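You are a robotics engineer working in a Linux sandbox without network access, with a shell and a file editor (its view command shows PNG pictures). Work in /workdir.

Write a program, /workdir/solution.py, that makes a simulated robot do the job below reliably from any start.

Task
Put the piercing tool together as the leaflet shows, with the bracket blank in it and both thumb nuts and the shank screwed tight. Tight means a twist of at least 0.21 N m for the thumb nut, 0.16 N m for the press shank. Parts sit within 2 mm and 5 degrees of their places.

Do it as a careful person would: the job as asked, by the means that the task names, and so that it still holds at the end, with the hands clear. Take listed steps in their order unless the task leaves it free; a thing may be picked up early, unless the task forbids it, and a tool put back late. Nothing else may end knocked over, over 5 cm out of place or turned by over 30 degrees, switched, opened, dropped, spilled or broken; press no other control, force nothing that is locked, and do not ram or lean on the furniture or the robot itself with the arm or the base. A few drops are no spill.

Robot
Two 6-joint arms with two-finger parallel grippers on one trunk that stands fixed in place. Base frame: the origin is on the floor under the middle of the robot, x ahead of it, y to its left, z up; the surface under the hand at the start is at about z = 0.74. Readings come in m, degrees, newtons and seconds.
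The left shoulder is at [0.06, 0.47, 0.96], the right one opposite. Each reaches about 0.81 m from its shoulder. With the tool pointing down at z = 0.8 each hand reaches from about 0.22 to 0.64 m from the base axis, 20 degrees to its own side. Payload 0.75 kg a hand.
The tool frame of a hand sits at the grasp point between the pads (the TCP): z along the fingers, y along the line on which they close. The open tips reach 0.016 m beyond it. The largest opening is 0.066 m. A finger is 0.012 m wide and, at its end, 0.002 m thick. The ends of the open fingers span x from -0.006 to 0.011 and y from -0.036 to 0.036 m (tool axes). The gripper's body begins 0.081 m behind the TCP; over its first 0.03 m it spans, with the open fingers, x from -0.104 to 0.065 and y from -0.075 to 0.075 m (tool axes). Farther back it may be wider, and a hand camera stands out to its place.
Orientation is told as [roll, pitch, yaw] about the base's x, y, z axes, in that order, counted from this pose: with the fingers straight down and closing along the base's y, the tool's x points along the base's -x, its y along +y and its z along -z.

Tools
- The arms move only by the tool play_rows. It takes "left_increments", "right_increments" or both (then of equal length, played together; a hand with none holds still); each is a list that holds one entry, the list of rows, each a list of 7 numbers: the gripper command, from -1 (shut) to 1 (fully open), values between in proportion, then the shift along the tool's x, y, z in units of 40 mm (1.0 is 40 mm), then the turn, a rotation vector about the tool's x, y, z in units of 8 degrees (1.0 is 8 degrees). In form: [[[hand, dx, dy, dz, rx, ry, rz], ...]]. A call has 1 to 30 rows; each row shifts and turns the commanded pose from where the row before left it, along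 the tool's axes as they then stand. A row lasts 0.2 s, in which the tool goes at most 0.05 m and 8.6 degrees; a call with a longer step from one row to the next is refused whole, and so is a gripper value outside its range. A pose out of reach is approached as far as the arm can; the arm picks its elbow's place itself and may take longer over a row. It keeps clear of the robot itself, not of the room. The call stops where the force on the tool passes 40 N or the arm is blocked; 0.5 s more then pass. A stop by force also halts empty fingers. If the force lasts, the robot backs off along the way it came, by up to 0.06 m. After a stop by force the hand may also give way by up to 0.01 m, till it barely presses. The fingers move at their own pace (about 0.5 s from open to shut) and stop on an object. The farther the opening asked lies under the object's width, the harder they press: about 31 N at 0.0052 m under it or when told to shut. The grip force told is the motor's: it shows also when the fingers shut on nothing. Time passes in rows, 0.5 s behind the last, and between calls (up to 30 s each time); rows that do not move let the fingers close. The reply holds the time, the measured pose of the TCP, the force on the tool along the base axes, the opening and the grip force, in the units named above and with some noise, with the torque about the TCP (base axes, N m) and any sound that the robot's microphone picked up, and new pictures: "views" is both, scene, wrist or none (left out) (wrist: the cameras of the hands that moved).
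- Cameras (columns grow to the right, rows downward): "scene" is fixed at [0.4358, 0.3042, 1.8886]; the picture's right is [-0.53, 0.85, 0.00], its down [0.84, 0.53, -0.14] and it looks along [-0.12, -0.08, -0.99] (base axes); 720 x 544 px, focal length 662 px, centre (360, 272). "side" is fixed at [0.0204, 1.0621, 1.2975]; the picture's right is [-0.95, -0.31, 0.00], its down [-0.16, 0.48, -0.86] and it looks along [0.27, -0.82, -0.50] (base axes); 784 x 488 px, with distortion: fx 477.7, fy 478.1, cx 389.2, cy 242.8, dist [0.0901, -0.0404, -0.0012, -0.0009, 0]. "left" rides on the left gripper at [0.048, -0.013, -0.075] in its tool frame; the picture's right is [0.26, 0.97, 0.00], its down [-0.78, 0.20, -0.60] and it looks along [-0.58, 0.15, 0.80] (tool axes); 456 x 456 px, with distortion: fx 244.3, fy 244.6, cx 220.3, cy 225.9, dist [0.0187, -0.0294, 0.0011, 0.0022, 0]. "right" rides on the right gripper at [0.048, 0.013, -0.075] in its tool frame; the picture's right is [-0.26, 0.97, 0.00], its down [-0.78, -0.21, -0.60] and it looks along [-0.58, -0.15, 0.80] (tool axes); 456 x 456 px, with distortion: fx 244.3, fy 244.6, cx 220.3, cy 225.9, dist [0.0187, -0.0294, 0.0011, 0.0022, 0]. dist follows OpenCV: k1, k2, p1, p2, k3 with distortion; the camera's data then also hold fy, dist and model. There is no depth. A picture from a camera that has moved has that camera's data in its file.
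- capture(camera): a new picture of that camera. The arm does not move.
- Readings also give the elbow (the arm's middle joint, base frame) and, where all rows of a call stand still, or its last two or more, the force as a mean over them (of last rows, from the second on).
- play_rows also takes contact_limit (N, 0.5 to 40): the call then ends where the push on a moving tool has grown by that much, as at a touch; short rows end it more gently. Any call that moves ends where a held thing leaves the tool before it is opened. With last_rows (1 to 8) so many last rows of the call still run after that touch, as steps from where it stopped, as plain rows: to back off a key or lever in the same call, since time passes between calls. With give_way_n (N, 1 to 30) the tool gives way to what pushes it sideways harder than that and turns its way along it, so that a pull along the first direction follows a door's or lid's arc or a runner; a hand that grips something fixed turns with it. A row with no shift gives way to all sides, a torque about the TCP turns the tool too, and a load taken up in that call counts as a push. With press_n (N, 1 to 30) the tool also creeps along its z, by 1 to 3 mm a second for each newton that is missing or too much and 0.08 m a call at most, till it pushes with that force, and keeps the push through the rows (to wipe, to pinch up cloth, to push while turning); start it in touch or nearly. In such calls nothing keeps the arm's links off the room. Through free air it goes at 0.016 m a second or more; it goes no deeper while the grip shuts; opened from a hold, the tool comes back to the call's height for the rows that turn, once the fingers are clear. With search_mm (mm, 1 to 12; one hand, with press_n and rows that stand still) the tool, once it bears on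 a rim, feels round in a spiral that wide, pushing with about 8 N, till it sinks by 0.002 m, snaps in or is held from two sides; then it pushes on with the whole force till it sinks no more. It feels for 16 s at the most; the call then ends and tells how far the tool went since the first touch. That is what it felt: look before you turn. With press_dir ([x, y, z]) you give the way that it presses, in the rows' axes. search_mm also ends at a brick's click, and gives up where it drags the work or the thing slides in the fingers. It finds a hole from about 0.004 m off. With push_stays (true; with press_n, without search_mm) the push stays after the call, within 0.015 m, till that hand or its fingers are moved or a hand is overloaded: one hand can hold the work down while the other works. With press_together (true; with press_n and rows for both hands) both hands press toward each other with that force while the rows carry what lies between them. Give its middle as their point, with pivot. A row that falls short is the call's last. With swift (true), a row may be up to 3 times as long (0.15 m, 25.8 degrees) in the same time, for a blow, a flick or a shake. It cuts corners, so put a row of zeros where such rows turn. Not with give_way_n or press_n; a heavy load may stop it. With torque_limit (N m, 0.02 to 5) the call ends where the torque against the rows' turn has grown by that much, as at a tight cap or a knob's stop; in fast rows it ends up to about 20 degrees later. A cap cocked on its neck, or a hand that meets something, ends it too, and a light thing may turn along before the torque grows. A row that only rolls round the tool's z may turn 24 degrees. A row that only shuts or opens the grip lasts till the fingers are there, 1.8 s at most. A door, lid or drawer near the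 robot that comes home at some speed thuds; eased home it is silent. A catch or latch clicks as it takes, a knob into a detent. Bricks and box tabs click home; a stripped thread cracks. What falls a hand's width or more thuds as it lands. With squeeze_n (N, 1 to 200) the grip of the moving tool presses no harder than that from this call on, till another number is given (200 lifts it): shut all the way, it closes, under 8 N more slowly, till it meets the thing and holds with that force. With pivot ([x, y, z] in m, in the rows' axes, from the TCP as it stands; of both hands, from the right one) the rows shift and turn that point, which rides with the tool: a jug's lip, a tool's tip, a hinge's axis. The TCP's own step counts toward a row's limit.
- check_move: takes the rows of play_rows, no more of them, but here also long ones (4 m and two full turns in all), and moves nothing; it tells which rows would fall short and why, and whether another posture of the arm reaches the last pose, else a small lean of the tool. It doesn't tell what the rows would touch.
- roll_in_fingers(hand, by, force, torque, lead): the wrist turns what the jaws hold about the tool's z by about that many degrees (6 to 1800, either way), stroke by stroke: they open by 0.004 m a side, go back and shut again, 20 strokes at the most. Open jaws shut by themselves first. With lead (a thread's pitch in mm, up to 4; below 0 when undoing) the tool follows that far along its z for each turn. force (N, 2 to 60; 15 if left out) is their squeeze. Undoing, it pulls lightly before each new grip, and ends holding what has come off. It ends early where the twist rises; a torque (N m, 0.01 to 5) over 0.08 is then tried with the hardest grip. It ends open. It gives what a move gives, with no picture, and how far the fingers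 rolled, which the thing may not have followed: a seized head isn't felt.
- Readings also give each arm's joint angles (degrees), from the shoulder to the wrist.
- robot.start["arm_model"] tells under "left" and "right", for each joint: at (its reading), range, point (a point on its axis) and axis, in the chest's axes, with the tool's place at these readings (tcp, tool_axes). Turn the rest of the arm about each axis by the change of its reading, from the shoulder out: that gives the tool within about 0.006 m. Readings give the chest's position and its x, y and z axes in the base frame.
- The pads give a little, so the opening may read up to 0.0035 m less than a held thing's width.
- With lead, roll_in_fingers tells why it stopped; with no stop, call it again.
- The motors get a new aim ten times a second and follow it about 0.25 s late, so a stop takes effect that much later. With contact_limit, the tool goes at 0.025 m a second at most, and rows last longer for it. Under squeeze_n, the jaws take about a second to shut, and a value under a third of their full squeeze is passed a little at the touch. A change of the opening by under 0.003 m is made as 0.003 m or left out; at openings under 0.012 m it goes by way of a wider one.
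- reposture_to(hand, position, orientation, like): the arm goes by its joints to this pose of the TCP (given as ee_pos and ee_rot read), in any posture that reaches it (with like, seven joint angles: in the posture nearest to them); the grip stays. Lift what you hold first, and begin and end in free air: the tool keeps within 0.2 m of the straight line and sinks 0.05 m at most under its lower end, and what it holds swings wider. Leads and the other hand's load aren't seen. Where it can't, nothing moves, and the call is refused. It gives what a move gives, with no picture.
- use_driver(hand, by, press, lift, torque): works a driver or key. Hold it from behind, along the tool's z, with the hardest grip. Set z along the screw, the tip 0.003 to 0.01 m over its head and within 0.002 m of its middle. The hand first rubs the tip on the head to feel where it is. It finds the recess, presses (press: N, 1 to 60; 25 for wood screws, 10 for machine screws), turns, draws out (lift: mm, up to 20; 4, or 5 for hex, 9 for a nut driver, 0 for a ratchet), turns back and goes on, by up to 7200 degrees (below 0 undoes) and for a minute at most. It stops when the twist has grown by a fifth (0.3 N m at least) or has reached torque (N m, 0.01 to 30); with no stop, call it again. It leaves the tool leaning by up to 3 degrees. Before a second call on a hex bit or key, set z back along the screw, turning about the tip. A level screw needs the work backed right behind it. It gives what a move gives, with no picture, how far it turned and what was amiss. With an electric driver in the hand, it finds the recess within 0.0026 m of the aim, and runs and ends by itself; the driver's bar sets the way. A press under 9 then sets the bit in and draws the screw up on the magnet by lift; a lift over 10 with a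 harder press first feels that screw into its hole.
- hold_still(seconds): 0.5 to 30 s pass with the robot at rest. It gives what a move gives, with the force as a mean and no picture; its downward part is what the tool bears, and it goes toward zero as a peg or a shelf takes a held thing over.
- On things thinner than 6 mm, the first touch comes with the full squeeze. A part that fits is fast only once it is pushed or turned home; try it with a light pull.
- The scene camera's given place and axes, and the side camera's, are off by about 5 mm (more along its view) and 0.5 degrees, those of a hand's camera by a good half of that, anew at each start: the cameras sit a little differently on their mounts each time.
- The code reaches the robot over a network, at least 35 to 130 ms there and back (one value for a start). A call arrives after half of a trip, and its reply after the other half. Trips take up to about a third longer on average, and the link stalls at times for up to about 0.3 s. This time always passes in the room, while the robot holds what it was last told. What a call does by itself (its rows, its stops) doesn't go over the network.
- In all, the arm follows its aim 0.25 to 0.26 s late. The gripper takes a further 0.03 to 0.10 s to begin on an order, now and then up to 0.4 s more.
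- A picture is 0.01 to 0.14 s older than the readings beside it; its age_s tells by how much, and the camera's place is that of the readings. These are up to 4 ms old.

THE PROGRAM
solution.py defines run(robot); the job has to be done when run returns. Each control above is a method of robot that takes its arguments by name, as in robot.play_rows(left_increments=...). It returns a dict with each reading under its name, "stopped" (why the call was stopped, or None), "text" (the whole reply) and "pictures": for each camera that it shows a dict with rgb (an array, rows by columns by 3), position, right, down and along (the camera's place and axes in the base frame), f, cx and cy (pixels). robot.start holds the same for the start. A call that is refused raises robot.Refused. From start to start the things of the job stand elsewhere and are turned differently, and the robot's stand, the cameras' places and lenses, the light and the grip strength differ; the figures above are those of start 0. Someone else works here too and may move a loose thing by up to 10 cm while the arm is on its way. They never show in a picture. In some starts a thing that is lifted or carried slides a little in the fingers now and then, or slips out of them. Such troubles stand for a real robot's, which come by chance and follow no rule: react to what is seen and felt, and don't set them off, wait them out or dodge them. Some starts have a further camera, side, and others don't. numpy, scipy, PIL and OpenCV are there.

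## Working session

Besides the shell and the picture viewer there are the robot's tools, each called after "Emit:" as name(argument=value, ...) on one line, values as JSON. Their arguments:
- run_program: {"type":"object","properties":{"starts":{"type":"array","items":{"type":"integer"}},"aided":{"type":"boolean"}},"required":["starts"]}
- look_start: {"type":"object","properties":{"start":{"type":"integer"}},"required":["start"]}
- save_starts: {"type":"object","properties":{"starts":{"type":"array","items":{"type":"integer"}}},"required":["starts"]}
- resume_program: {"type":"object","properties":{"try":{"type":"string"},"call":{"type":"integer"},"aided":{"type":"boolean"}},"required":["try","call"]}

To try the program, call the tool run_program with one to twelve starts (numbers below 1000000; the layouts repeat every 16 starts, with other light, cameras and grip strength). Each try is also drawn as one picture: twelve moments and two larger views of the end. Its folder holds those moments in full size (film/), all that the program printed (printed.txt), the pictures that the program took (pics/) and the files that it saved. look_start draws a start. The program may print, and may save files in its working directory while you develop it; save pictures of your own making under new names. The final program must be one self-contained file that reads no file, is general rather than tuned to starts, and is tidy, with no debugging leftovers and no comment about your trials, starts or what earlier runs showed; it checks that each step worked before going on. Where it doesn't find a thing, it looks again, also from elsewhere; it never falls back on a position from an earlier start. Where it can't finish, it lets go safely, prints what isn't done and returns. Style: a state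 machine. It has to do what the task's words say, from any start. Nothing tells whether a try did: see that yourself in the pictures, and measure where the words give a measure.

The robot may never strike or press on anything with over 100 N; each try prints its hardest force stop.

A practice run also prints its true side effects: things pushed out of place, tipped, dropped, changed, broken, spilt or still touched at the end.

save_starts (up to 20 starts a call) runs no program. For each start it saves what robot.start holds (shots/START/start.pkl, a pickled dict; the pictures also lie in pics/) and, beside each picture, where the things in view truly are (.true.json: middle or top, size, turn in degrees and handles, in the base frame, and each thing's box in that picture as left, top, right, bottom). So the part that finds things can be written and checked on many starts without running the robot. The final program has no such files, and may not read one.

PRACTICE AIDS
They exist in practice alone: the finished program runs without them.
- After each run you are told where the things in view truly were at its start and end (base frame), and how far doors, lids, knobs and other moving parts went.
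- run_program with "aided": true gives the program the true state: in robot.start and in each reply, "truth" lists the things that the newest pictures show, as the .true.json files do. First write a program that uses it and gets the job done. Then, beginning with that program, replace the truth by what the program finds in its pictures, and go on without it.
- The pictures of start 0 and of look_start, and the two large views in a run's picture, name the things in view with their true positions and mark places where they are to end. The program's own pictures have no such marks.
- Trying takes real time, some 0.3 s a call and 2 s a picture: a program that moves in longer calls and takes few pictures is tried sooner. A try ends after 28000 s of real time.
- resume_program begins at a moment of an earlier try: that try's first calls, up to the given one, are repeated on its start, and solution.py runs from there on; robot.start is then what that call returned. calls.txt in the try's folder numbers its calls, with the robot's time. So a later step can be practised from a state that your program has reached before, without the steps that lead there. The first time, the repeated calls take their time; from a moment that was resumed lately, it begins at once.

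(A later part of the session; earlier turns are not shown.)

Emit:
run_program(starts=[170,28,178,148,174])

```text
start 170: the program ran to its end; ended at 155 s after 48 calls; force stops 0; side effects: none; picture: runs/079_start170/film.png
truly, at the start (base frame, m): die plate middle [0.222, 0.321, 0.759], turned -104.0 degrees; bracket blank middle [0.459, 0.438, 0.75], turned -172.0 degrees; punch plate middle [0.389, 0.271, 0.745], turned -174.0 degrees; top plate middle [0.552, -0.322, 0.753], turned -104.0 degrees; die bush middle [0.418, 0.33, 0.747], turned -6.0 degrees; brass spacer middle [0.224, 0.052, 0.75], turned -176.0 degrees; die spring middle [0.315, 0.532, 0.759], turned -137.0 degrees; piercing punch middle [0.452, -0.183, 0.745], turned 62.0 degrees; die bush middle [0.27, 0.189, 0.747], turned 131.0 degrees; brass spacer middle [0.225, 0.551, 0.75], turned 146.0 degrees; die spring middle [0.291, 0.336, 0.759], turned -67.0 degrees; piercing punch middle [0.294, -0.163, 0.745], turned -13.0 degrees; thumb nut middle [0.263, -0.317, 0.747], turned 144.0 degrees; thumb nut middle [0.23, -0.087, 0.747], turned -137.0 degrees; press shank middle [0.442, -0.35, 0.753], turned 133.0 degrees; leaflet middle [0.586, 0.047, 0.883], turned -89.0 degrees
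truly, at the end (base frame, m): die plate middle [0.222, 0.321, 0.759], turned -104.0 degrees; bracket blank middle [0.459, 0.438, 0.75], turned -172.0 degrees; punch plate middle [0.389, 0.271, 0.745], turned -174.0 degrees; top plate middle [0.552, -0.322, 0.753], turned -104.0 degrees; die bush middle [0.418, 0.33, 0.747], turned -6.0 degrees; brass spacer middle [0.224, 0.052, 0.75], turned -176.0 degrees; die spring middle [0.315, 0.532, 0.759], turned -137.0 degrees; piercing punch middle [0.452, -0.183, 0.745], turned 62.0 degrees; die bush middle [0.27, 0.189, 0.747], turned 131.0 degrees; brass spacer middle [0.225, 0.551, 0.75], turned 146.0 degrees; die spring middle [0.291, 0.336, 0.759], turned -67.0 degrees; piercing punch middle [0.294, -0.163, 0.745], turned -13.0 degrees; thumb nut middle [0.263, -0.317, 0.747], turned 144.0 degrees; thumb nut middle [0.23, -0.087, 0.747], turned -137.0 degrees; press shank middle [0.442, -0.35, 0.753], turned 133.0 degrees
look 27 True
LEAF leaflet(586,45,-89) doubt 21 BASE base(386,54,-90) surplus [('die plate', 1), ('die bush', 1), ('piercing punch', 1), ('top plate', -1)]
end choose die plate calls 48 t 155 cpu 28

start 28: the program ran to its end; ended at 275 s after 81 calls; force stops 0; side effects: none; picture: runs/079_start28/film.png
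truly, at the start (base frame, m): die plate middle [0.249, 0.217, 0.759], turned -47.0 degrees; bracket blank middle [0.247, 0.405, 0.75], turned 86.0 degrees; punch plate middle [0.546, 0.506, 0.745], turned 91.0 degrees; top plate middle [0.566, -0.219, 0.753], turned 40.0 degrees; die bush middle [0.311, 0.389, 0.747], turned -44.0 degrees; brass spacer middle [0.444, 0.56, 0.75], turned 101.0 degrees; die spring middle [0.459, 0.427, 0.759], turned 16.0 degrees; piercing punch middle [0.276, -0.125, 0.745], turned -115.0 degrees; die bush middle [0.214, 0.601, 0.747], turned 149.0 degrees; brass spacer middle [0.394, 0.406, 0.75], turned -11.0 degrees; die spring middle [0.362, 0.333, 0.759], turned 165.0 degrees; piercing punch middle [0.416, -0.055, 0.745], turned 159.0 degrees; thumb nut middle [0.425, -0.237, 0.747], turned 107.0 degrees; thumb nut middle [0.317, -0.052, 0.747], turned 27.0 degrees; press shank middle [0.306, -0.183, 0.753], turned 77.0 degrees; leaflet middle [0.586, 0.119, 0.883], turned -80.0 degrees
truly, at the end (base frame, m): die plate middle [0.249, 0.217, 0.759], turned -47.0 degrees; bracket blank middle [0.247, 0.405, 0.75], turned 86.0 degrees; punch plate middle [0.546, 0.506, 0.745], turned 91.0 degrees; top plate middle [0.566, -0.219, 0.753], turned 40.0 degrees; die bush middle [0.311, 0.389, 0.747], turned -44.0 degrees; brass spacer middle [0.444, 0.56, 0.75], turned 101.0 degrees; die spring middle [0.459, 0.427, 0.759], turned 16.0 degrees; piercing punch middle [0.276, -0.125, 0.745], turned -115.0 degrees; die bush middle [0.214, 0.601, 0.747], turned 149.0 degrees; brass spacer middle [0.394, 0.406, 0.75], turned -11.0 degrees; die spring middle [0.362, 0.333, 0.759], turned 165.0 degrees; piercing punch middle [0.416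, -0.055, 0.745], turned 159.0 degrees; thumb nut middle [0.425, -0.237, 0.747], turned 107.0 degrees; thumb nut middle [0.317, -0.052, 0.747], turned 27.0 degrees; press shank middle [0.306, -0.183, 0.753], turned 77.0 degrees
look 50 True
LEAF leaflet(598,124,-80) doubt 21 BASE base(387,154,-90) surplus [('die bush', 2), ('brass spacer', 1), ('punch plate', 1), ('top plate', -1), ('thumb nut', 1)]
end choose die plate calls 81 t 275 cpu 66

start 178: the program ran to its end; ended at 101 s after 32 calls; force stops 0; side effects: none; picture: runs/079_start178/film.png
truly, at the start (base frame, m): die plate middle [0.396, 0.257, 0.759], turned -103.0 degrees; bracket blank middle [0.517, 0.356, 0.75], turned -88.0 degrees; punch plate middle [0.704, 0.329, 0.745], turned 135.0 degrees; top plate middle [0.598, -0.355, 0.753], turned -25.0 degrees; die bush middle [0.616, -0.102, 0.747], turned 147.0 degrees; brass spacer middle [0.362, 0.002, 0.75], turned 46.0 degrees; die spring middle [0.525, 0.209, 0.759], turned -124.0 degrees; piercing punch middle [0.412, 0.052, 0.745], turned 74.0 degrees; die bush middle [0.352, 0.078, 0.747], turned -61.0 degrees; brass spacer middle [0.633, 0.214, 0.75], turned 27.0 degrees; die spring middle [0.618, 0.116, 0.759], turned -122.0 degrees; piercing punch middle [0.392, -0.176, 0.745], turned 103.0 degrees; thumb nut middle [0.444, -0.29, 0.747], turned -12.0 degrees; thumb nut middle [0.45, 0.121, 0.747], turned -177.0 degrees; press shank middle [0.396, -0.093, 0.753], turned 56.0 degrees
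truly, at the end (base frame, m): die plate middle [0.396, 0.257, 0.759], turned -103.0 degrees; bracket blank middle [0.517, 0.356, 0.75], turned -88.0 degrees; punch plate middle [0.704, 0.329, 0.745], turned 135.0 degrees; top plate middle [0.598, -0.355, 0.753], turned -25.0 degrees; die bush middle [0.616, -0.102, 0.747], turned 147.0 degrees; brass spacer middle [0.362, 0.002, 0.75], turned 46.0 degrees; die spring middle [0.525, 0.209, 0.759], turned -124.0 degrees; piercing punch middle [0.412, 0.052, 0.745], turned 74.0 degrees; die bush middle [0.352, 0.078, 0.747], turned -61.0 degrees; brass spacer middle [0.633, 0.214, 0.75], turned 27.0 degrees; die spring middle [0.618, 0.116, 0.759], turned -122.0 degrees; piercing punch middle [0.392, -0.176, 0.745], turned 103.0 degrees; thumb nut middle [0.444, -0.29, 0.747], turned -12.0 degrees; thumb nut middle [0.45, 0.121, 0.747], turned -177.0 degrees; press shank middle [0.396, -0.093, 0.753], turned 56.0 degrees
look 25 True
LEAF leaflet(770,-14,-89) doubt 21 BASE base(537,10,-90) surplus []
end choose die plate calls 32 t 100 cpu 18

start 148: the program ran to its end; ended at 124 s after 40 calls; force stops 0; side effects: none; picture: runs/079_start148/film.png
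truly, at the start (base frame, m): die plate middle [0.368, 0.407, 0.759], turned -60.0 degrees; bracket blank middle [0.43, 0.62, 0.75], turned -165.0 degrees; punch plate middle [0.526, 0.524, 0.745], turned -90.0 degrees; top plate middle [0.582, -0.186, 0.753], turned 45.0 degrees; die bush middle [0.372, 0.192, 0.747], turned -133.0 degrees; brass spacer middle [0.339, 0.112, 0.75], turned -133.0 degrees; die spring middle [0.611, 0.393, 0.759], turned -169.0 degrees; piercing punch middle [0.451, -0.14, 0.745], turned -29.0 degrees; die bush middle [0.413, 0.061, 0.747], turned 177.0 degrees; brass spacer middle [0.389, 0.249, 0.75], turned -92.0 degrees; die spring middle [0.299, 0.552, 0.759], turned 152.0 degrees; piercing punch middle [0.431, -0.016, 0.745], turned -50.0 degrees; thumb nut middle [0.369, -0.01, 0.747], turned 167.0 degrees; thumb nut middle [0.585, 0.098, 0.747], turned -44.0 degrees; press shank middle [0.336, -0.147, 0.753], turned 72.0 degrees; leaflet middle [0.719, 0.311, 0.883], turned -90.0 degrees
truly, at the end (base frame, m): die plate middle [0.368, 0.407, 0.759], turned -60.0 degrees; bracket blank middle [0.43, 0.62, 0.75], turned -165.0 degrees; punch plate middle [0.526, 0.524, 0.745], turned -90.0 degrees; top plate middle [0.582, -0.186, 0.753], turned 45.0 degrees; die bush middle [0.372, 0.192, 0.747], turned -133.0 degrees; brass spacer middle [0.339, 0.112, 0.75], turned -133.0 degrees; die spring middle [0.611, 0.393, 0.759], turned -169.0 degrees; piercing punch middle [0.451, -0.14, 0.745], turned -29.0 degrees; die bush middle [0.413, 0.061, 0.747], turned 177.0 degrees; brass spacer middle [0.389, 0.249, 0.75], turned -92.0 degrees; die spring middle [0.299, 0.552, 0.759], turned 152.0 degrees; piercing punch middle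 [0.431, -0.016, 0.745], turned -50.0 degrees; thumb nut middle [0.369, -0.01, 0.747], turned 167.0 degrees; thumb nut middle [0.585, 0.098, 0.747], turned -44.0 degrees; press shank middle [0.336, -0.147, 0.753], turned 72.0 degrees; leaflet middle [0.719, 0.311, 0.883], turned -90.0 degrees
look 25 True
LEAF leaflet(718,316,-90) doubt 21 BASE base(483,206,-90) surplus []
end choose die plate calls 40 t 124 cpu 21

start 174: the program ran to its end; ended at 97 s after 29 calls; force stops 0; side effects: none; picture: runs/079_start174/film.png
truly, at the start (base frame, m): die plate middle [0.29, 0.267, 0.759], turned -67.0 degrees; bracket blank middle [0.302, 0.414, 0.75], turned -30.0 degrees; punch plate middle [0.541, 0.346, 0.745], turned 78.0 degrees; top plate middle [0.62, -0.348, 0.753], turned 70.0 degrees; die bush middle [0.51, -0.026, 0.747], turned -164.0 degrees; brass spacer middle [0.518, 0.092, 0.75], turned -130.0 degrees; die spring middle [0.408, 0.166, 0.759], turned -165.0 degrees; piercing punch middle [0.474, -0.357, 0.745], turned -103.0 degrees; die bush middle [0.265, -0.011, 0.747], turned 38.0 degrees; brass spacer middle [0.45, 0.348, 0.75], turned -51.0 degrees; die spring middle [0.624, 0.269, 0.759], turned -129.0 degrees; piercing punch middle [0.338, -0.011, 0.745], turned 150.0 degrees; thumb nut middle [0.519, -0.138, 0.747], turned 17.0 degrees; thumb nut middle [0.321, -0.201, 0.747], turned -164.0 degrees; press shank middle [0.255, -0.132, 0.753], turned -140.0 degrees; leaflet middle [0.666, -0.015, 0.883], turned -92.0 degrees
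truly, at the end (base frame, m): die plate middle [0.29, 0.267, 0.759], turned -67.0 degrees; bracket blank middle [0.302, 0.414, 0.75], turned -30.0 degrees; punch plate middle [0.541, 0.346, 0.745], turned 78.0 degrees; top plate middle [0.62, -0.348, 0.753], turned 70.0 degrees; die bush middle [0.51, -0.026, 0.747], turned -164.0 degrees; brass spacer middle [0.518, 0.092, 0.75], turned -130.0 degrees; die spring middle [0.408, 0.166, 0.759], turned -165.0 degrees; piercing punch middle [0.474, -0.357, 0.745], turned -103.0 degrees; die bush middle [0.265, -0.011, 0.747], turned 38.0 degrees; brass spacer middle [0.45, 0.348, 0.75], turned -51.0 degrees; die spring middle [0.624, 0.269, 0.759], turned -129.0 degrees; piercing punch middle [0.338, -0.011, 0.745], turned 150.0 degrees; thumb nut middle [0.519, -0.138, 0.747], turned 17.0 degrees; thumb nut middle [0.321, -0.201, 0.747], turned -164.0 degrees; press shank middle [0.255, -0.132, 0.753], turned -140.0 degrees
look 26 True
LEAF leaflet(664,-18,-92) doubt 21 BASE base(433,5,-90) surplus []
end choose die plate calls 29 t 97 cpu 17
```

```bash
cd /workdir && ls src && wc -l src/*.py && grep -n -i "leaflet" src/*.py
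```

```text
s10_geometry.py
s20_shape.py
s25_parts.py
s27_kinds.py
s30_picture.py
s35_fit.py
s40_kinematics.py
s42_body.py
s44_belief.py
s45_arm.py
s47_hand.py
s50_table.py
s55_clear.py
s60_bench.py
s62_fallen.py
s65_plan.py
s70_moves.py
s80_job.py
   119 src/s10_geometry.py
   115 src/s20_shape.py
   105 src/s25_parts.py
   149 src/s27_kinds.py
    82 src/s30_picture.py
   102 src/s35_fit.py
    82 src/s40_kinematics.py
    17 src/s42_body.py
    93 src/s44_belief.py
   155 src/s45_arm.py
    90 src/s47_hand.py
   237 src/s50_table.py
    83 src/s55_clear.py
   304 src/s60_bench.py
    96 src/s62_fallen.py
   260 src/s65_plan.py
   221 src/s70_moves.py
   720 src/s80_job.py
  3030 total
src/s10_geometry.py:1:"""Puts the piercing tool together as the leaflet shows, and screws the thumb nuts and the shank tight.
src/s10_geometry.py:4:are and how a part sits in the fingers. Job, at the end, is the state machine that takes the leaflet's steps in order:
src/s25_parts.py:84:def leaflet_shape():
src/s27_kinds.py:89:LEAFLET = Kind("leaflet", leaflet_shape(), "steel", [Rest(360)], rough=5)
src/s27_kinds.py:114:KINDS = [LEAFLET, BASE, BLOCK, DIE_PLATE, BUSH, BLANK, SPACER, SPRING, PUNCH_PLATE, PUNCH, TOP_PLATE, NUT, SHANK]
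src/s50_table.py:32:def likely_leaflets(picture, camera):
src/s50_table.py:33:    """The few places on the far part of the table at which the leaflet's rim would fall on the most edges of the picture."""
src/s50_table.py:35:    rim, tangents, change = LEAFLET.shape.points[::4], LEAFLET.shape.tangents[::4], inverse(camera)
src/s60_bench.py:4:ANY_LEAFLET = Shape(500).solid([(x, y, z) for x, z in ((460, 0), (580, 300), (1000, 300), (1000, 0)) for y in (-1500, 1500)])
src/s60_bench.py:180:        return [thing for thing in self.things if thing.parent is self.room and thing.kind not in (BASE, LEAFLET)]
src/s60_bench.py:201:        if not self.first(LEAFLET):  # it may stand anywhere on the far part of the table
src/s60_bench.py:202:            bodies.append((ANY_LEAFLET, pose(p=TABLE * UP), 0.0))
src/s60_bench.py:205:                margin = 10 * MM if thing.kind is LEAFLET else 2 * MM if thing in self.loose() else 0.0
src/s60_bench.py:220:    def watch_leaflet(self, view):
src/s60_bench.py:221:        """Sees better where the leaflet stands, or seeks it if that is not known; returns whether it was seen."""
src/s60_bench.py:222:        if self.first(LEAFLET):
src/s60_bench.py:223:            return bool(view.observe(self.first(LEAFLET)))
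src/s60_bench.py:224:        table, rest, rivals = TableView(view.picture, view.camera.pose, []), LEAFLET.rests[0], []
src/s60_bench.py:225:        for place in likely_leaflets(view.picture, view.camera.pose):
src/s60_bench.py:226:            rival = Thing(self.room, LEAFLET, rest, place, 10, 2)
src/s60_bench.py:227:            outline = not table.shows_wood_through(LEAFLET.shape, rival.pose) and view.fit(rival)
src/s60_bench.py:229:            if outline and outline.share > PLAINLY_SEEN and len(outline.points) > 0.55 * len(LEAFLET.shape.points):
src/s60_bench.py:232:            self.things.append(Thing(self.room, LEAFLET, rest, max(rivals)[1], 15, 2))
src/s60_bench.py:242:        screens += [(thing.kind.shape, thing.pose, 14 * MM if thing.kind is LEAFLET else 4 * MM)
src/s60_bench.py:252:        unsought = (LEAFLET, BASE) if self.first(BASE) else (LEAFLET,)
src/s80_job.py:75:            for kind, margin in ((BASE, 10 * MM), (LEAFLET, 15 * MM)):
src/s80_job.py:92:            bench.watch_leaflet(view)
src/s80_job.py:104:        bench, base, leaflet_seen = self.bench, self.bench.first(BASE), False
src/s80_job.py:114:                        leaflet_seen |= bench.watch_leaflet(view)
src/s80_job.py:117:        return self.take_stock if leaflet_seen else self.find_leaflet
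src/s80_job.py:119:    def find_leaflet(self):
src/s80_job.py:120:        """Looks for the leaflet along the far part of the table: no hand may go there before it is known where it stands."""
src/s80_job.py:122:        if bench.first(LEAFLET):
src/s80_job.py:123:            bench.forget(bench.first(LEAFLET))
src/s80_job.py:127:            if view and bench.watch_leaflet(view):
src/s80_job.py:129:        raise Trouble("the leaflet is not in sight")
```

```bash
cd /workdir && cat /tmp/cal.py; cat /tmp/hook.txt; cat ed.py; cat build.py; cat mk.py
```

```text
import os; os.environ['OPENBLAS_NUM_THREADS']='1'
import sys; sys.path.insert(0,'/workdir')
import dev; from dev import *
import glob,re
from multiprocessing import Pool
cv2.setNumThreads(1)
dev.log=lambda *a:None
def one(r):
    run=os.path.basename(r);t=open(r+'/log.txt').read();t=t[t.index('STATE calibrate'):t.index('STATE take_stock')];out=[]
    V=sorted(set(map(int,re.findall(r'see(\d+) base True',t))))
    for n in V:
        j,v=view_at(run,n);b=j.bench;v.observe_fingers();v.observe(b.first(BASE));L=b.first(LEAFLET);v.observe(L);old=L.place;b.forget(L)
        if b.watch_leaflet(v): d=np.array(b.first(LEAFLET).place)-old;out.append('%.0f,%.0f,%.0f'%(d[0]*1e3,d[1]*1e3,d[2]/DEG))
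        else: out.append('-')
    return run+' '+' '.join(out)
with Pool(2) as p: print('\n'.join(p.map(one,sorted(glob.glob('/workdir/runs/05[14]_start*'))+sorted(glob.glob('/workdir/runs/075_start*')))))
def stop(j,n):
    if n=='choose':
        L=j.bench.first(LEAFLET);print('LEAF',tname(L),'doubt %.0f'%(L.doubt(j.bench.room)*1e3),'BASE',tname(j.bench.first(BASE)),'surplus',[(k.name,j.surplus(k)) for k in KINDS[3:] if j.surplus(k)]);return True
def sub(f,a,b,n=1):
    import glob
    f=glob.glob('/workdir/src/'+f+'*.py')[0] if f[0]=='s' and f[1].isdigit() else f
    s=open(f).read();assert s.count(a)>=1,(f,a);assert n==0 or s.count(a)==1,('many',f,a);open(f,'w').write(s.replace(a,b))
def between_marks(f,a,b,new):
    import glob
    f=glob.glob('/workdir/src/'+f+'*.py')[0] if f[0]=='s' and f[1].isdigit() else f
    s=open(f).read();i=s.index(a);j=s.index(b,i+1) if b else len(s);open(f,'w').write(s[:i]+new+s[j:])
import glob,sys
def build(out,pat='/workdir/src/s*.py',extra=''):
    s=''.join(open(f).read() for f in sorted(glob.glob(pat)))
    open(out,'w').write(s.rstrip()+'\n'+extra)
if __name__=='__main__': build('/workdir/core.py')
import sys,build
build.build('/workdir/core.py')
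open('/workdir/solution.py','w').write("import os\nos.environ['OPENBLAS_NUM_THREADS']='1'\nimport sys; sys.path.insert(0,'/workdir')\nfrom dev import *\n"+(sys.argv[2]+'\n' if len(sys.argv)>2 else '')+"def run(robot):\n    go(robot,"+(sys.argv[1] if len(sys.argv)>1 else '')+")\n")
```

```bash
cd /workdir && cat src/s60_bench.py
```

```text
# ------------------------------------------------------------------ what is on the table

WALL = Shape(500).box(0, 100, -1500, 1500, 0, 1500)
ANY_LEAFLET = Shape(500).solid([(x, y, z) for x, z in ((460, 0), (580, 300), (1000, 300), (1000, 0)) for y in (-1500, 1500)])
PLAINLY_SEEN, FAIRLY_SEEN = 0.66, 0.44  # of an outline
WORK_AREA = ((MAP_POINTS[..., 0] > 0.19) & (MAP_POINTS[..., 0] < 0.74) & (MAP_POINTS[..., 1] > -0.44)
             & (MAP_POINTS[..., 1] < 0.72))


class Thing(Frame):
    def __init__(self, room, kind, rest, place, shift, turn):
        super().__init__(room, np.eye(4), np.zeros((6, 6)))
        self.kind = kind
        self.lay(room, rest, place, shift, turn)

    def lay(self, room, rest, place, shift, turn):
        """It rests on the table, within about shift (mm) and turn (degrees) of the place."""
        T = rest.at(*place)
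        spread = spread_of(np.array([shift, shift, 0.15]), np.array([0.05, 0.05, turn if rest.period else 0]))
        self.put(room, T, carried_spread(lever(T[:3, 3] - [*place[:2], TABLE]), spread))
        self.rest, self.examined = rest, False

    @property
    def fallen(self):
        return self.rest not in self.kind.rests

    @property
    def place(self):
        return self.rest.place_of(self.pose)

    @property
    def middle(self):
        return carry(self.pose, self.kind.shape.middle)

    def doubt(self, other):
        """The standard deviation of its position relative to another frame."""
        return np.sqrt(np.trace(carried_spread(self.seen_from(other)[1][:3], self.belief.spread)))


def guesses_about(thing):
    """The kinds, rests and places that a thing on the table may truly have."""
    for kind in KINDS[3:]:
        if kind.colour == thing.kind.colour and 0.45 < kind.shape.radius / thing.kind.shape.radius < 2.2:
            stride = 30 * DEG if kind.shape.radius < SMALL else np.pi
            for rest in kind.rests:
                for yaw in thing.place[2] + (wrapped(np.arange(0, rest.period - DEG, stride), rest.period) if rest.period else np.zeros(1)):
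                    yield kind, rest, (*(thing.middle - carry(rest.at(0, 0, yaw), kind.shape.middle))[:2], yaw)


class View:
    """A picture with the camera that took it; it holds as long as that camera stays where it is."""

    def __init__(self, bench, camera, picture):
        self.bench, self.belief, self.camera, self.picture = bench, bench.belief, camera, picture
        self.hand = camera.parent if isinstance(camera.parent, Hand) else None
        self.fingers = [(finger_shape(self.hand.opening), self.hand.pose, 1.5 * MM)] if self.hand else []

    def _hiding(self, bodies):
        def hidden(points):
            found = np.zeros(len(points), bool)
            for shape, T, margin in bodies:
                change = inverse(T) @ camera
                ahead = np.nonzero(~found)[0]
                found[ahead] = shape.hides(carry(change, points[ahead]), change[:3, 3], margin)
            return found

        camera = self.camera.pose
        return hidden

    def _in_front_of(self, thing):
        """The bodies that may hide a part of the thing."""
        eye, bodies = self.camera.pose[:3, 3], self.fingers + self.bench.robot_bodies(self.hand)
        ray = thing.middle - eye
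        for other in self.bench.things:
            way = other.middle - eye
            apart = length(way - ray * np.clip(way @ ray / (ray @ ray), 0, 1))
            if other is not thing and apart < other.kind.shape.radius + thing.kind.shape.radius:
                bodies.append((other.kind.shape, other.pose, -0.7 * MM))
        return bodies

    def fit(self, thing, jump=0, stand_in_for=None):
        """The thing's outline, sought as far away as it is in doubt or may have jumped (in its parent's axes)."""
        expected, rows = thing.seen_from(self.camera)
        turned = axes_change(self.camera.pose[:3, :3].T @ thing.parent.pose[:3, :3])
        spread = carried_spread(rows, self.belief.spread) + thing.kind.roughness
        wide = spread + carried_spread(turned, jump + np.zeros((6, 6)))
        outline = fit_outline(self.picture, thing.kind.shape, expected, wide, self._hiding(self._in_front_of(stand_in_for or thing)))
        if outline:
            outline.jumped = self._evidence(outline, wide) - self._evidence(outline, spread) > 4
        return outline

    @staticmethod
    def _evidence(outline, spread):
        mix = np.eye(6) + spread @ outline.information
        return 0.5 * (outline.pull @ np.linalg.solve(mix, spread @ outline.pull) - np.linalg.slogdet(mix)[1])

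    def accept(self, frame, outline, roughness, alone=False):
        blur = np.linalg.inv(np.eye(6) + outline.information @ roughness)
        self.belief.update(frame.seen_from(self.camera)[1], blur @ outline.information, blur @ outline.pull, frame if alone else None)

    def observe(self, thing, jump=0, least_share=0.0):
        """Improves the belief by this sight of the thing: True if it was seen, False if missed, None if out of view."""
        outline, least_share = self.fit(thing, jump), max(least_share, thing.kind.least_share)
        if outline is None:
            return None
        if outline.share < least_share:
            return False
        if outline.jumped:
            unmoved = self.fit(thing)
            if unmoved and unmoved.share >= least_share and unmoved.explained > outline.explained - 8:
                outline = unmoved
            else:
                thing.loosen(jump)
        self.accept(thing, outline, thing.kind.roughness)
        return True

    def shows_bore(self, seat):
        """Whether the dark bore of a bush is where it is when that sits home; its rim alone looks like that of the empty seat."""
        grid = np.arange(-30, 31) * 0.25 * MM
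        face = np.dstack([*np.meshgrid(grid, grid), np.full((61, 61), BUSH.shape.corners[:, 2].max())])
        light = np.log(self.picture.sample(self.picture.tones[..., 0], self.picture.project(carry(inverse(self.camera.pose) @ seat, face))) + 8)
        light, steps = cv2.blur(light, (7, 7)), np.round(ring(0, 0, 0, 18, 10)[:, :2]).astype(int)
        contrast = np.min([np.roll(light, step, (0, 1)) for step in steps], 0) - light
        return contrast[np.hypot(*np.meshgrid(grid, grid)) < 1.3 * MM].max() > 0.8

    def observe_fingers(self):
        """Learns how the camera sits on the hand."""
        fingers, roughness = Frame(self.hand, np.eye(4), np.zeros((6, 6))), spread_of(0.15, 0.1)
        expected, rows = fingers.seen_from(self.camera)
        outline = fit_outline(self.picture, self.fingers[0][0], expected,
                              carried_spread(rows, self.belief.spread) + roughness, self._hiding([]))
        if outline and outline.share > 0.5:
            self.accept(fingers, outline, roughness)
        self.belief.remove(fingers)


class Bench:
    """All that the program knows: the hands, the things and the bare parts of the table."""

    def __init__(self, robot):
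        self.robot, self.belief = robot, Belief()
        self.room = Room(self.belief)
        self.hands = [Hand(robot, side, self.belief) for side in SIDES]
        self.scene_camera = Frame(self.room, Picture(robot.start["pictures"]["scene"]).told_pose, spread_of(6, 0.5))
        self.cameras = [(camera, camera.local, self.belief.spread_of(camera)) for camera in [self.scene_camera] + [hand.camera for hand in self.hands]]
        self.things = []
        self.clear_map()

    def clear_map(self):
        """Drops what was believed about the table's top and the loose things on it."""
        for thing in self.loose():
            self.forget(thing)
        self.top = np.zeros(MAP_SIZE, bool)
        self.unseen = WORK_AREA.copy()
        self.strange = np.zeros(MAP_SIZE, bool)

    def start_afresh(self):
        """Drops all that was believed about the things and about the errors of arms and cameras."""
        for thing in list(self.things):
            self.forget(thing)
        for hand in self.hands:
            hand.unlearn()
        for camera, mount, spread in self.cameras:
            camera.put(camera.parent, mount, spread)
        self.clear_map()

    def first(self, kind):
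        return next((thing for thing in self.things if thing.kind is kind), None)

    def fitted(self, kind):
        base = self.first(BASE)
        return base if kind is BASE else next(thing for thing in self.things if thing.kind is kind and thing.parent is base)

    def seat_of(self, step):
        base = self.first(BASE)
        host = next((thing for thing in self.things if thing.kind is step.host and thing.parent is base), None)
        return host.pose @ step.seat if host else base.pose @ step.place

    def loose(self):
        return [thing for thing in self.things if thing.parent is self.room and thing.kind not in (BASE, LEAFLET)]

    def odd_spots(self):
        """Where the largest patches are that nothing known explains."""
        odd = cv2.morphologyEx((self.strange & WORK_AREA).astype(np.uint8), cv2.MORPH_OPEN, disc(2 * MM))
        return [middle for _, middle in patches(odd)[:4]]

    def forget(self, thing):
        self.things.remove(thing)
        self.belief.remove(thing)

    def robot_bodies(self, but=None):
        return [(TRUNK, np.eye(4), 8 * MM)] + [(arm_shape(hand.side, hand.true_joints), np.eye(4), 8 * MM)
                                               for hand in self.hands if hand is not but]

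    def obstacles(self, but=None, steps=()):
        """What a hand has to keep clear of, now or when those steps are done too."""
        widths = self.top.sum(1)
        far_edge = MAP_POINTS[widths > widths.max() / 3, 0, 0].max(initial=0.66) - 8 * MM
        bodies = [(TRUNK, np.eye(4), 0.0), (WALL, pose(p=(far_edge, 0, 0)), 0.0)]
        bodies += [(step.kind.shape, self.first(BASE).pose @ step.place, 0.0) for step in steps]
        if not self.first(LEAFLET):  # it may stand anywhere on the far part of the table
            bodies.append((ANY_LEAFLET, pose(p=TABLE * UP), 0.0))
        for thing in self.things:
            if thing is not but and not isinstance(thing.parent, Hand):
                margin = 10 * MM if thing.kind is LEAFLET else 2 * MM if thing in self.loose() else 0.0
                bodies.append((thing.kind.shape, thing.pose, margin))
        return Obstacles(bodies)

    def note_touch(self, thing, host, gap):
        """The held thing is felt to rest on the host, though it was believed to be gap over it."""
        information = np.array([[1 / (0.5 * MM) ** 2]])
        self.belief.update(thing.seen_from(host)[1][2:3], information, -gap * information[0])

    def look(self, hand):
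        return View(self, hand.camera, hand.capture())

    def look_from_above(self):
        return View(self, self.scene_camera, Picture(self.robot.capture(camera="scene")["pictures"]["scene"]))

    def watch_leaflet(self, view):
        """Sees better where the leaflet stands, or seeks it if that is not known; returns whether it was seen."""
        if self.first(LEAFLET):
            return bool(view.observe(self.first(LEAFLET)))
        table, rest, rivals = TableView(view.picture, view.camera.pose, []), LEAFLET.rests[0], []
        for place in likely_leaflets(view.picture, view.camera.pose):
            rival = Thing(self.room, LEAFLET, rest, place, 10, 2)
            outline = not table.shows_wood_through(LEAFLET.shape, rival.pose) and view.fit(rival)
            self.belief.remove(rival)
            if outline and outline.share > PLAINLY_SEEN and len(outline.points) > 0.55 * len(LEAFLET.shape.points):
                rivals.append((outline.merit, rest.place_of(view.camera.pose @ outline.pose)))
        if rivals:
            self.things.append(Thing(self.room, LEAFLET, rest, max(rivals)[1], 15, 2))
        return bool(rivals)

    def survey(self, view):
        """Forgets the loose things that are seen to be gone and notes what else the view shows on the table."""
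        if not self.first(BASE):  # what was taken for loose things may be bits of it
            for thing in self.loose():
                self.forget(thing)
        loose = self.loose()
        screens = self.robot_bodies(view.hand) + [(shape, T, 12 * MM) for shape, T, _ in view.fingers]
        screens += [(thing.kind.shape, thing.pose, 14 * MM if thing.kind is LEAFLET else 4 * MM)
                    for thing in self.things if thing not in loose]
        table = TableView(view.picture, view.camera.pose, screens)
        free = table.known.copy()
        for thing in loose:
            shape, reach = thing.kind.shape, 4 * MM + 2 * thing.doubt(view.camera)
            if table.shows(shape, thing.pose) and table.bare(shape, thing.pose, reach):
                self.forget(thing)
            else:
                free &= ~table.silhouette(shape, thing.pose, reach)
        unsought = (LEAFLET, BASE) if self.first(BASE) else (LEAFLET,)
        for find in table.search([kind for kind in KINDS if kind not in unsought], free):
            thing = self._note(find, table, view)
            if self._confirmed(view, thing):
                free &= ~table.silhouette(find.kind.shape, find.pose, 8 * MM)
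            else:
                self.forget(thing)
        self.top |= table.top
        self.unseen &= ~table.in_sight
        self.strange = np.where(table.known, free & (table.matter > 0.5), self.strange)

    def _note(self, find, table, view):
        kind, (x, y, yaw) = find.kind, find.place
        if kind in TWINS:
            kind = TOP_PLATE if table.lightness(kind.shape, find.pose) > 0.18 else PUNCH_PLATE
        if kind is BASE:
            yaw = wrapped(yaw + 90 * DEG, np.pi) - 90 * DEG
        turn = np.clip(2.5 * MM / kind.shape.radius / DEG, 2, 7)
        thing = Thing(self.room, kind, kind.rests[find.kind.rests.index(find.rest)], (x, y, yaw), 3.5, turn)
        self.things.append(thing)
        if kind is BASE:  # it is found while the cameras' errors are still unknown
            shift = np.hypot(8, thing.doubt(view.camera) / MM)
            thing.lay(self.room, thing.rest, thing.place, shift, shift / 6)
        return thing

    def _confirmed(self, view, thing):
        """Whether the edges in the picture bear out a new find, as far as the view can tell."""
        if thing.kind is BASE:
            return view.observe(thing, least_share=PLAINLY_SEEN)
        return not view.hand or thing.kind.shape.radius > SMALL or self._identify(view, thing, FAIRLY_SEEN)

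    def _identify(self, view, thing, least_share):
        """Tells what a loose thing is and how it rests, of all that is alike from afar; returns whether any of that fits."""
        rivals = []
        for kind, rest, place in guesses_about(thing):
            rival = Thing(self.room, kind, rest, place, 4, 5)
            outline = view.fit(rival, stand_in_for=thing)
            self.belief.remove(rival)
            if outline and outline.share > max(kind.least_share, least_share if rest is thing.rest else 0.5):
                rivals.append((outline.worth, kind, rest, rest.place_of(view.camera.pose @ outline.pose)))
        if rivals:
            _, thing.kind, rest, place = max(rivals, key=lambda rival: rival[0])
            thing.lay(self.room, rest, place, 2, 3)
        return bool(rivals)

    def examine(self, view, thing):
        """Takes a close look at a loose thing; returns whether it was seen there."""
        if not thing.examined:
            self._identify(view, thing, 0)
        thing.examined = bool(view.observe(thing, spread_of(np.array([4, 4, 0]), np.array([0, 0, 4 * (thing.rest.period > 0)]))))
        return thing.examined
```

```bash
cd /workdir && sed -n 1,260p src/s80_job.py
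```

```text
# ------------------------------------------------------------------ the job

PLATE_PLAY = spread_of(np.array([0.25, 0.25, 0]), np.array([0, 0, 0.2]))
SLIP = spread_of(np.array([2.5, 0.1, 3]), np.array([0.5, 7, 0.5]))
LEEWAY = 4.5 * MM  # a part that is in its guide keeps the hand nearer than this to its line
STIFF = 0.15  # N m: more than a free thread reads
SINGLE_MARGIN, MEDIAN_MARGIN = 0.075, 0.04  # N m: what friction and noise may add to one stroke's twist, and to the median of many
MOST_CREEP = 6 * MM
MOST_TRIES, MOST_MISSES, MOST_STROKES, MOST_STIFF_STROKES, MOST_EARLY_CARRIES = 20, 12, 80, 12, 10


class Job:
    """The state machine: each state is a method that returns the next state, or None at the end."""

    def __init__(self, robot):
        self.bench = Bench(robot)
        self.steps = list(STEPS)
        self.ready = self.giving_up = self.fell = False
        self.leg = self.spin = self.shift = self.angle = self.earlier = self.suspected = None
        self.early_carries = 0
        self.begin_step()

    def begin_step(self):
        self.tries = self.searches = self.vain_looks = self.strokes = 0
        self.failures, self.misses, self.spots, self.peaks = [], [], [], []
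        self.placed = None

    def advance(self, state):
        try:
            return state()
        except Exception as trouble:  # a refused call or a failed computation, too, must not leave a part in the air
            print("Trouble:", trouble)
            self.tries += 1
            if state in (self.pick, self.take, self.slide, self.set_down):
                self.failures.append(self.leg.tool)
            return self.recover if self.tries < MOST_TRIES + 4 else self.report

    # ---- looking around

    def clear_view(self, outward=90 * DEG):
        for hand in self.bench.hands:
            park(self.bench, hand, outward)
            if hand.grip < 1:
                hand.set_opening(WIDEST)
        return self.bench.look_from_above()

    def look_at(self, hand, point, distance, shunned=(), slant=0.0):
        """Takes the hand's camera to a view of the point, the other hand out of the way; None if it cannot get there."""
        T = viewpoint(self.bench, hand, point, distance, shunned, slant)
        if T is None:
            return None
        for other in self.bench.hands:
            if other is not hand:
                park(self.bench, other)
        travel(self.bench, hand, T)
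        return self.bench.look(hand)

    def survey_from_near(self, point, distance, doubtful=()):
        """Notes what a hand's camera shows round the point; the doubtful things there are found anew."""
        bench = self.bench
        view = self.look_at(bench.hands[0 if point[1] > 0 else 1], point, distance)
        if view:
            for thing in list(bench.things):
                if thing in doubtful:
                    bench.forget(thing)
                elif thing.kind is BASE or thing in bench.loose() and length(thing.middle - point) < thing.kind.shape.radius + 40 * MM:
                    view.observe(thing)
            bench.survey(view)

    def sweep(self, distance, sought=None):
        """Looks with the hands' cameras at the parts of the table that count as unseen, till the sought kind turns up."""
        bench, tried, close = self.bench, np.zeros(MAP_SIZE, bool), distance < 0.3
        for _ in range(14):
            unseen = bench.unseen & ~tried & (cv2.dilate(bench.top.astype(np.uint8), disc(30 * MM)) > 0)
            for kind, margin in ((BASE, 10 * MM), (LEAFLET, 15 * MM)):
                if bench.first(kind):
                    unseen &= ~footprint(bench.first(kind), margin if close else 45 * MM)
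            unseen = cv2.morphologyEx(unseen.astype(np.uint8), cv2.MORPH_OPEN, disc(10 * MM))
            area = unseen * cv2.GaussianBlur(unseen.astype(np.float32), (0, 0), 30) * (2 * np.pi * (30 * CELL) ** 2)
            if area.max() < (0.0002 if close else 0.002) or (sought and any(thing.kind is sought for thing in bench.things if thing.parent is bench.room)):
                break
            point = MAP_POINTS[np.unravel_index(area.argmax(), MAP_SIZE)].astype(float)
            tried |= np.linalg.norm(MAP_POINTS - point, axis=2) < 60 * MM
            self.survey_from_near(point, distance)

    def find_base(self):
        """Finds the base: from above, with the arms in one stance after another, else with the hands' cameras."""
        bench = self.bench
        for outward in (90 * DEG, 20 * DEG, 55 * DEG):
            view = self.clear_view(outward)
            bench.start_afresh()
            bench.watch_leaflet(view)
            bench.survey(view)
            if bench.first(BASE):
                return self.calibrate
        bench.unseen = WORK_AREA.copy()
        self.sweep((0.4, 0.33, 0.46)[self.tries % 3], BASE)
        if not bench.first(BASE):
            raise Trouble("the base is not in sight")
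        return self.calibrate

    def calibrate(self):
        """Learns the errors of the arms and their cameras from several sights of the base."""
        bench, base, leaflet_seen = self.bench, self.bench.first(BASE), False
        for hand in reversed(bench.hands):
            poses, sights = [], 0
            for distance in (0.3, 0.26, 0.22, 0.28, 0.24):
                view = sights < 3 and self.look_at(hand, base.middle, distance + 0.015 * (self.tries % 3), poses)
                if view:
                    poses.append(hand.pose)
                    view.observe_fingers()
                    if view.observe(base, least_share=PLAINLY_SEEN):
                        sights += 1
                        leaflet_seen |= bench.watch_leaflet(view)
            if sights < 2:
                raise Trouble("the " + hand.side + " camera does not see the base where it should")
        return self.take_stock if leaflet_seen else self.find_leaflet

    def find_leaflet(self):
        """Looks for the leaflet along the far part of the table: no hand may go there before it is known where it stands."""
        bench = self.bench
        if bench.first(LEAFLET):
            bench.forget(bench.first(LEAFLET))
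        for aside in (0, 0.15, -0.15, 0.3, -0.3):
            point = bench.first(BASE).middle + [0.18, aside, 0.03]
            view = self.look_at(bench.hands[0 if point[1] > 0 else 1], point, 0.4 + 0.03 * (self.tries % 3), slant=50 * DEG)
            if view and bench.watch_leaflet(view):
                return self.take_stock
        raise Trouble("the leaflet is not in sight")

    def take_stock(self):
        bench = self.bench
        view = self.clear_view()
        view.observe(bench.first(BASE))
        bench.clear_map()
        bench.survey(view)
        self.sweep(0.3)
        if any(self.surplus(step.kind) < 0 for step in self.steps if step.kind not in TWINS):
            self.look_again([thing for thing in bench.loose() if self.surplus(thing.kind) > 0 and thing.kind.shape.radius < SMALL], 0.22)
        self.ready = True
        self.begin_step()
        return self.choose

    def surplus(self, kind):
        """How many more of the kind are thought to lie on the table than are still needed."""
        return sum(thing.kind is kind for thing in self.bench.loose()) - sum(step.kind is kind for step in self.steps)

    def look_again(self, doubtful, distance, sought=None):
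        """Looks from straight above at each odd patch and each doubtful thing, then at what was hidden, till the sought kind turns up."""
        bench, known = self.bench, list(self.bench.things)
        points = bench.odd_spots() + [thing.middle for thing in doubtful]
        while points:
            point, points = points[0], [other for other in points if length(other - points[0]) > 40 * MM]
            self.survey_from_near(point, distance, [thing for thing in doubtful if length(thing.middle - point) <= 40 * MM])
            if any(thing.kind is sought and thing not in known for thing in bench.things):
                return
        self.sweep(distance, sought)

    def search(self):
        """Looks for a missing part: at odd patches, among the spare things, among all that it may be taken for, then everywhere."""
        bench, kind = self.bench, self.steps[0].kind
        doubtful = [thing for thing in bench.loose() if thing.kind.shape.radius < 2.5 * kind.shape.radius]
        spare = [thing for thing in doubtful if self.surplus(thing.kind) > 0 and thing.kind is not BLOCK]
        for thing in spare:
            if TWINS.get(thing.kind) is kind and not thing.examined:
                thing.kind, thing.rest = kind, kind.rests[0]
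                return self.choose
        alike = [thing for thing in spare if thing.kind.colour == kind.colour and not thing.examined]
        for spot in bench.odd_spots() + [thing.middle for thing in alike] if kind.round and len(self.spots) < 4 else []:
            if all(length(spot - other) > 20 * MM for other in self.spots):
                self.spots.append(spot)
                for thing in alike:
                    if length(thing.middle - spot) < 30 * MM:
                        bench.forget(thing)
                self.suspected = kind, hidden_poses(bench, kind, spot)
                return self.look_closely if self.suspected[1] else self.search
        self.searches += 1
        if self.searches > 4:
            return self.give_up
        if self.searches > 2:
            bench.unseen, self.spots = WORK_AREA.copy(), []
        again = [thing for thing in bench.loose() if thing.kind is kind or thing in (spare if self.searches == 1 else doubtful)]
        self.look_again(again, (0.2, 0.18, 0.27, 0.22)[self.searches - 1] + 0.9 * kind.shape.radius, kind)
        return self.choose

    def look_closely(self):
        """Looks from three sides at where a lost part is suspected, and keeps the pose that the views bear out best."""
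        bench, (kind, starts), poses = self.bench, self.suspected, []
        guesses = [Guess(bench, kind, *start) for start in starts]
        middle, radius = np.mean([guess.middle for guess in guesses], 0), kind.shape.radius
        first, second = bench.hands if (middle[1] > 0) == (self.vain_looks != 2 or bool(self.spots)) else bench.hands[::-1]
        try:
            for hand, slant in ((first, 15), (first, 35), (first, 35), (second, 15), (second, 35), (second, 35)):
                view = len(poses) < 3 and self.look_at(hand, middle, 0.14 + radius, poses, slant * DEG)
                if view:
                    poses.append(hand.pose)
                    self.watch_tool(view)
                    for guess in guesses:
                        guess.weigh(view)
                    guesses.sort(key=lambda guess: -guess.worth)
                    while len(guesses) > 60 // len(poses):
                        bench.belief.remove(guesses.pop())
            if guesses[0].borne_out:
                guesses.pop(0).adopt(bench)
                self.vain_looks = 0
        finally:
            for guess in guesses:
                bench.belief.remove(guess)
        return self.choose

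    # ---- getting a part

    def choose(self):
        if not self.steps:
            return self.finish
        bench, step = self.bench, self.steps[0]
        if self.tries >= MOST_TRIES:
            return self.give_up
        view = self.clear_view()
        lost = not (self.leg and self.leg.thing in bench.things or any(thing.fallen for thing in bench.loose()))
        if lost and self.earlier and self.vain_looks < 2:
            self.vain_looks += 1
            self.suspected = self.earlier[0], fallen_poses(bench, view, *self.earlier)
            if self.suspected[1]:
                return self.look_closely
        bench.survey(view)
        self.leg = self.early_leg()
        if self.leg:
            self.early_carries += 1
        else:
            legs = [Planner(bench, thing, step, self.failures).first_leg() for thing in bench.loose() if thing.kind is step.kind]
            self.leg = min(filter(None, legs), key=lambda leg: (not leg.thing.fallen, leg.cost), default=None)
            self.tries += bool(legs)
        if self.leg and not (self.earlier and self.earlier[0] is self.leg.thing.kind):
            self.earlier = self.leg.thing.kind, view.picture
        return self.pick if self.leg else self.search

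    def early_leg(self):
        """A carry that takes a later step's part out of a place where the growing tool would bar the way to it."""
        for thing in self.bench.loose() if self.early_carries < MOST_EARLY_CARRIES else []:
            due = next((k for k, step in enumerate(self.steps) if step.kind is thing.kind), 0)
            leg = due and Planner(self.bench, thing, self.steps[due], self.failures, self.steps[:due]).early_leg()
            if leg:
                return leg
        return None

    def pick(self):
        bench, leg = self.bench, self.leg
        hand, thing, grip = leg.hand, leg.thing, leg.grip
        expected, kind = leg.tool, thing.kind
        open_wide(bench, hand, raised(expected, LOOK_RISE), grip.to_take)
        travel(bench, hand, raised(expected, LOOK_RISE))
        view = bench.look(hand)
        view.observe(bench.first(BASE))
        near = [other for other in bench.loose() if length(other.middle - thing.middle) < other.kind.shape.radius + 90 * MM]
        if not bench.examine(view, thing):
            self.failures.append(expected)
            for other in near:
                if other is thing or not other.examined and view.observe(other) is False:
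                    bench.forget(other)
```

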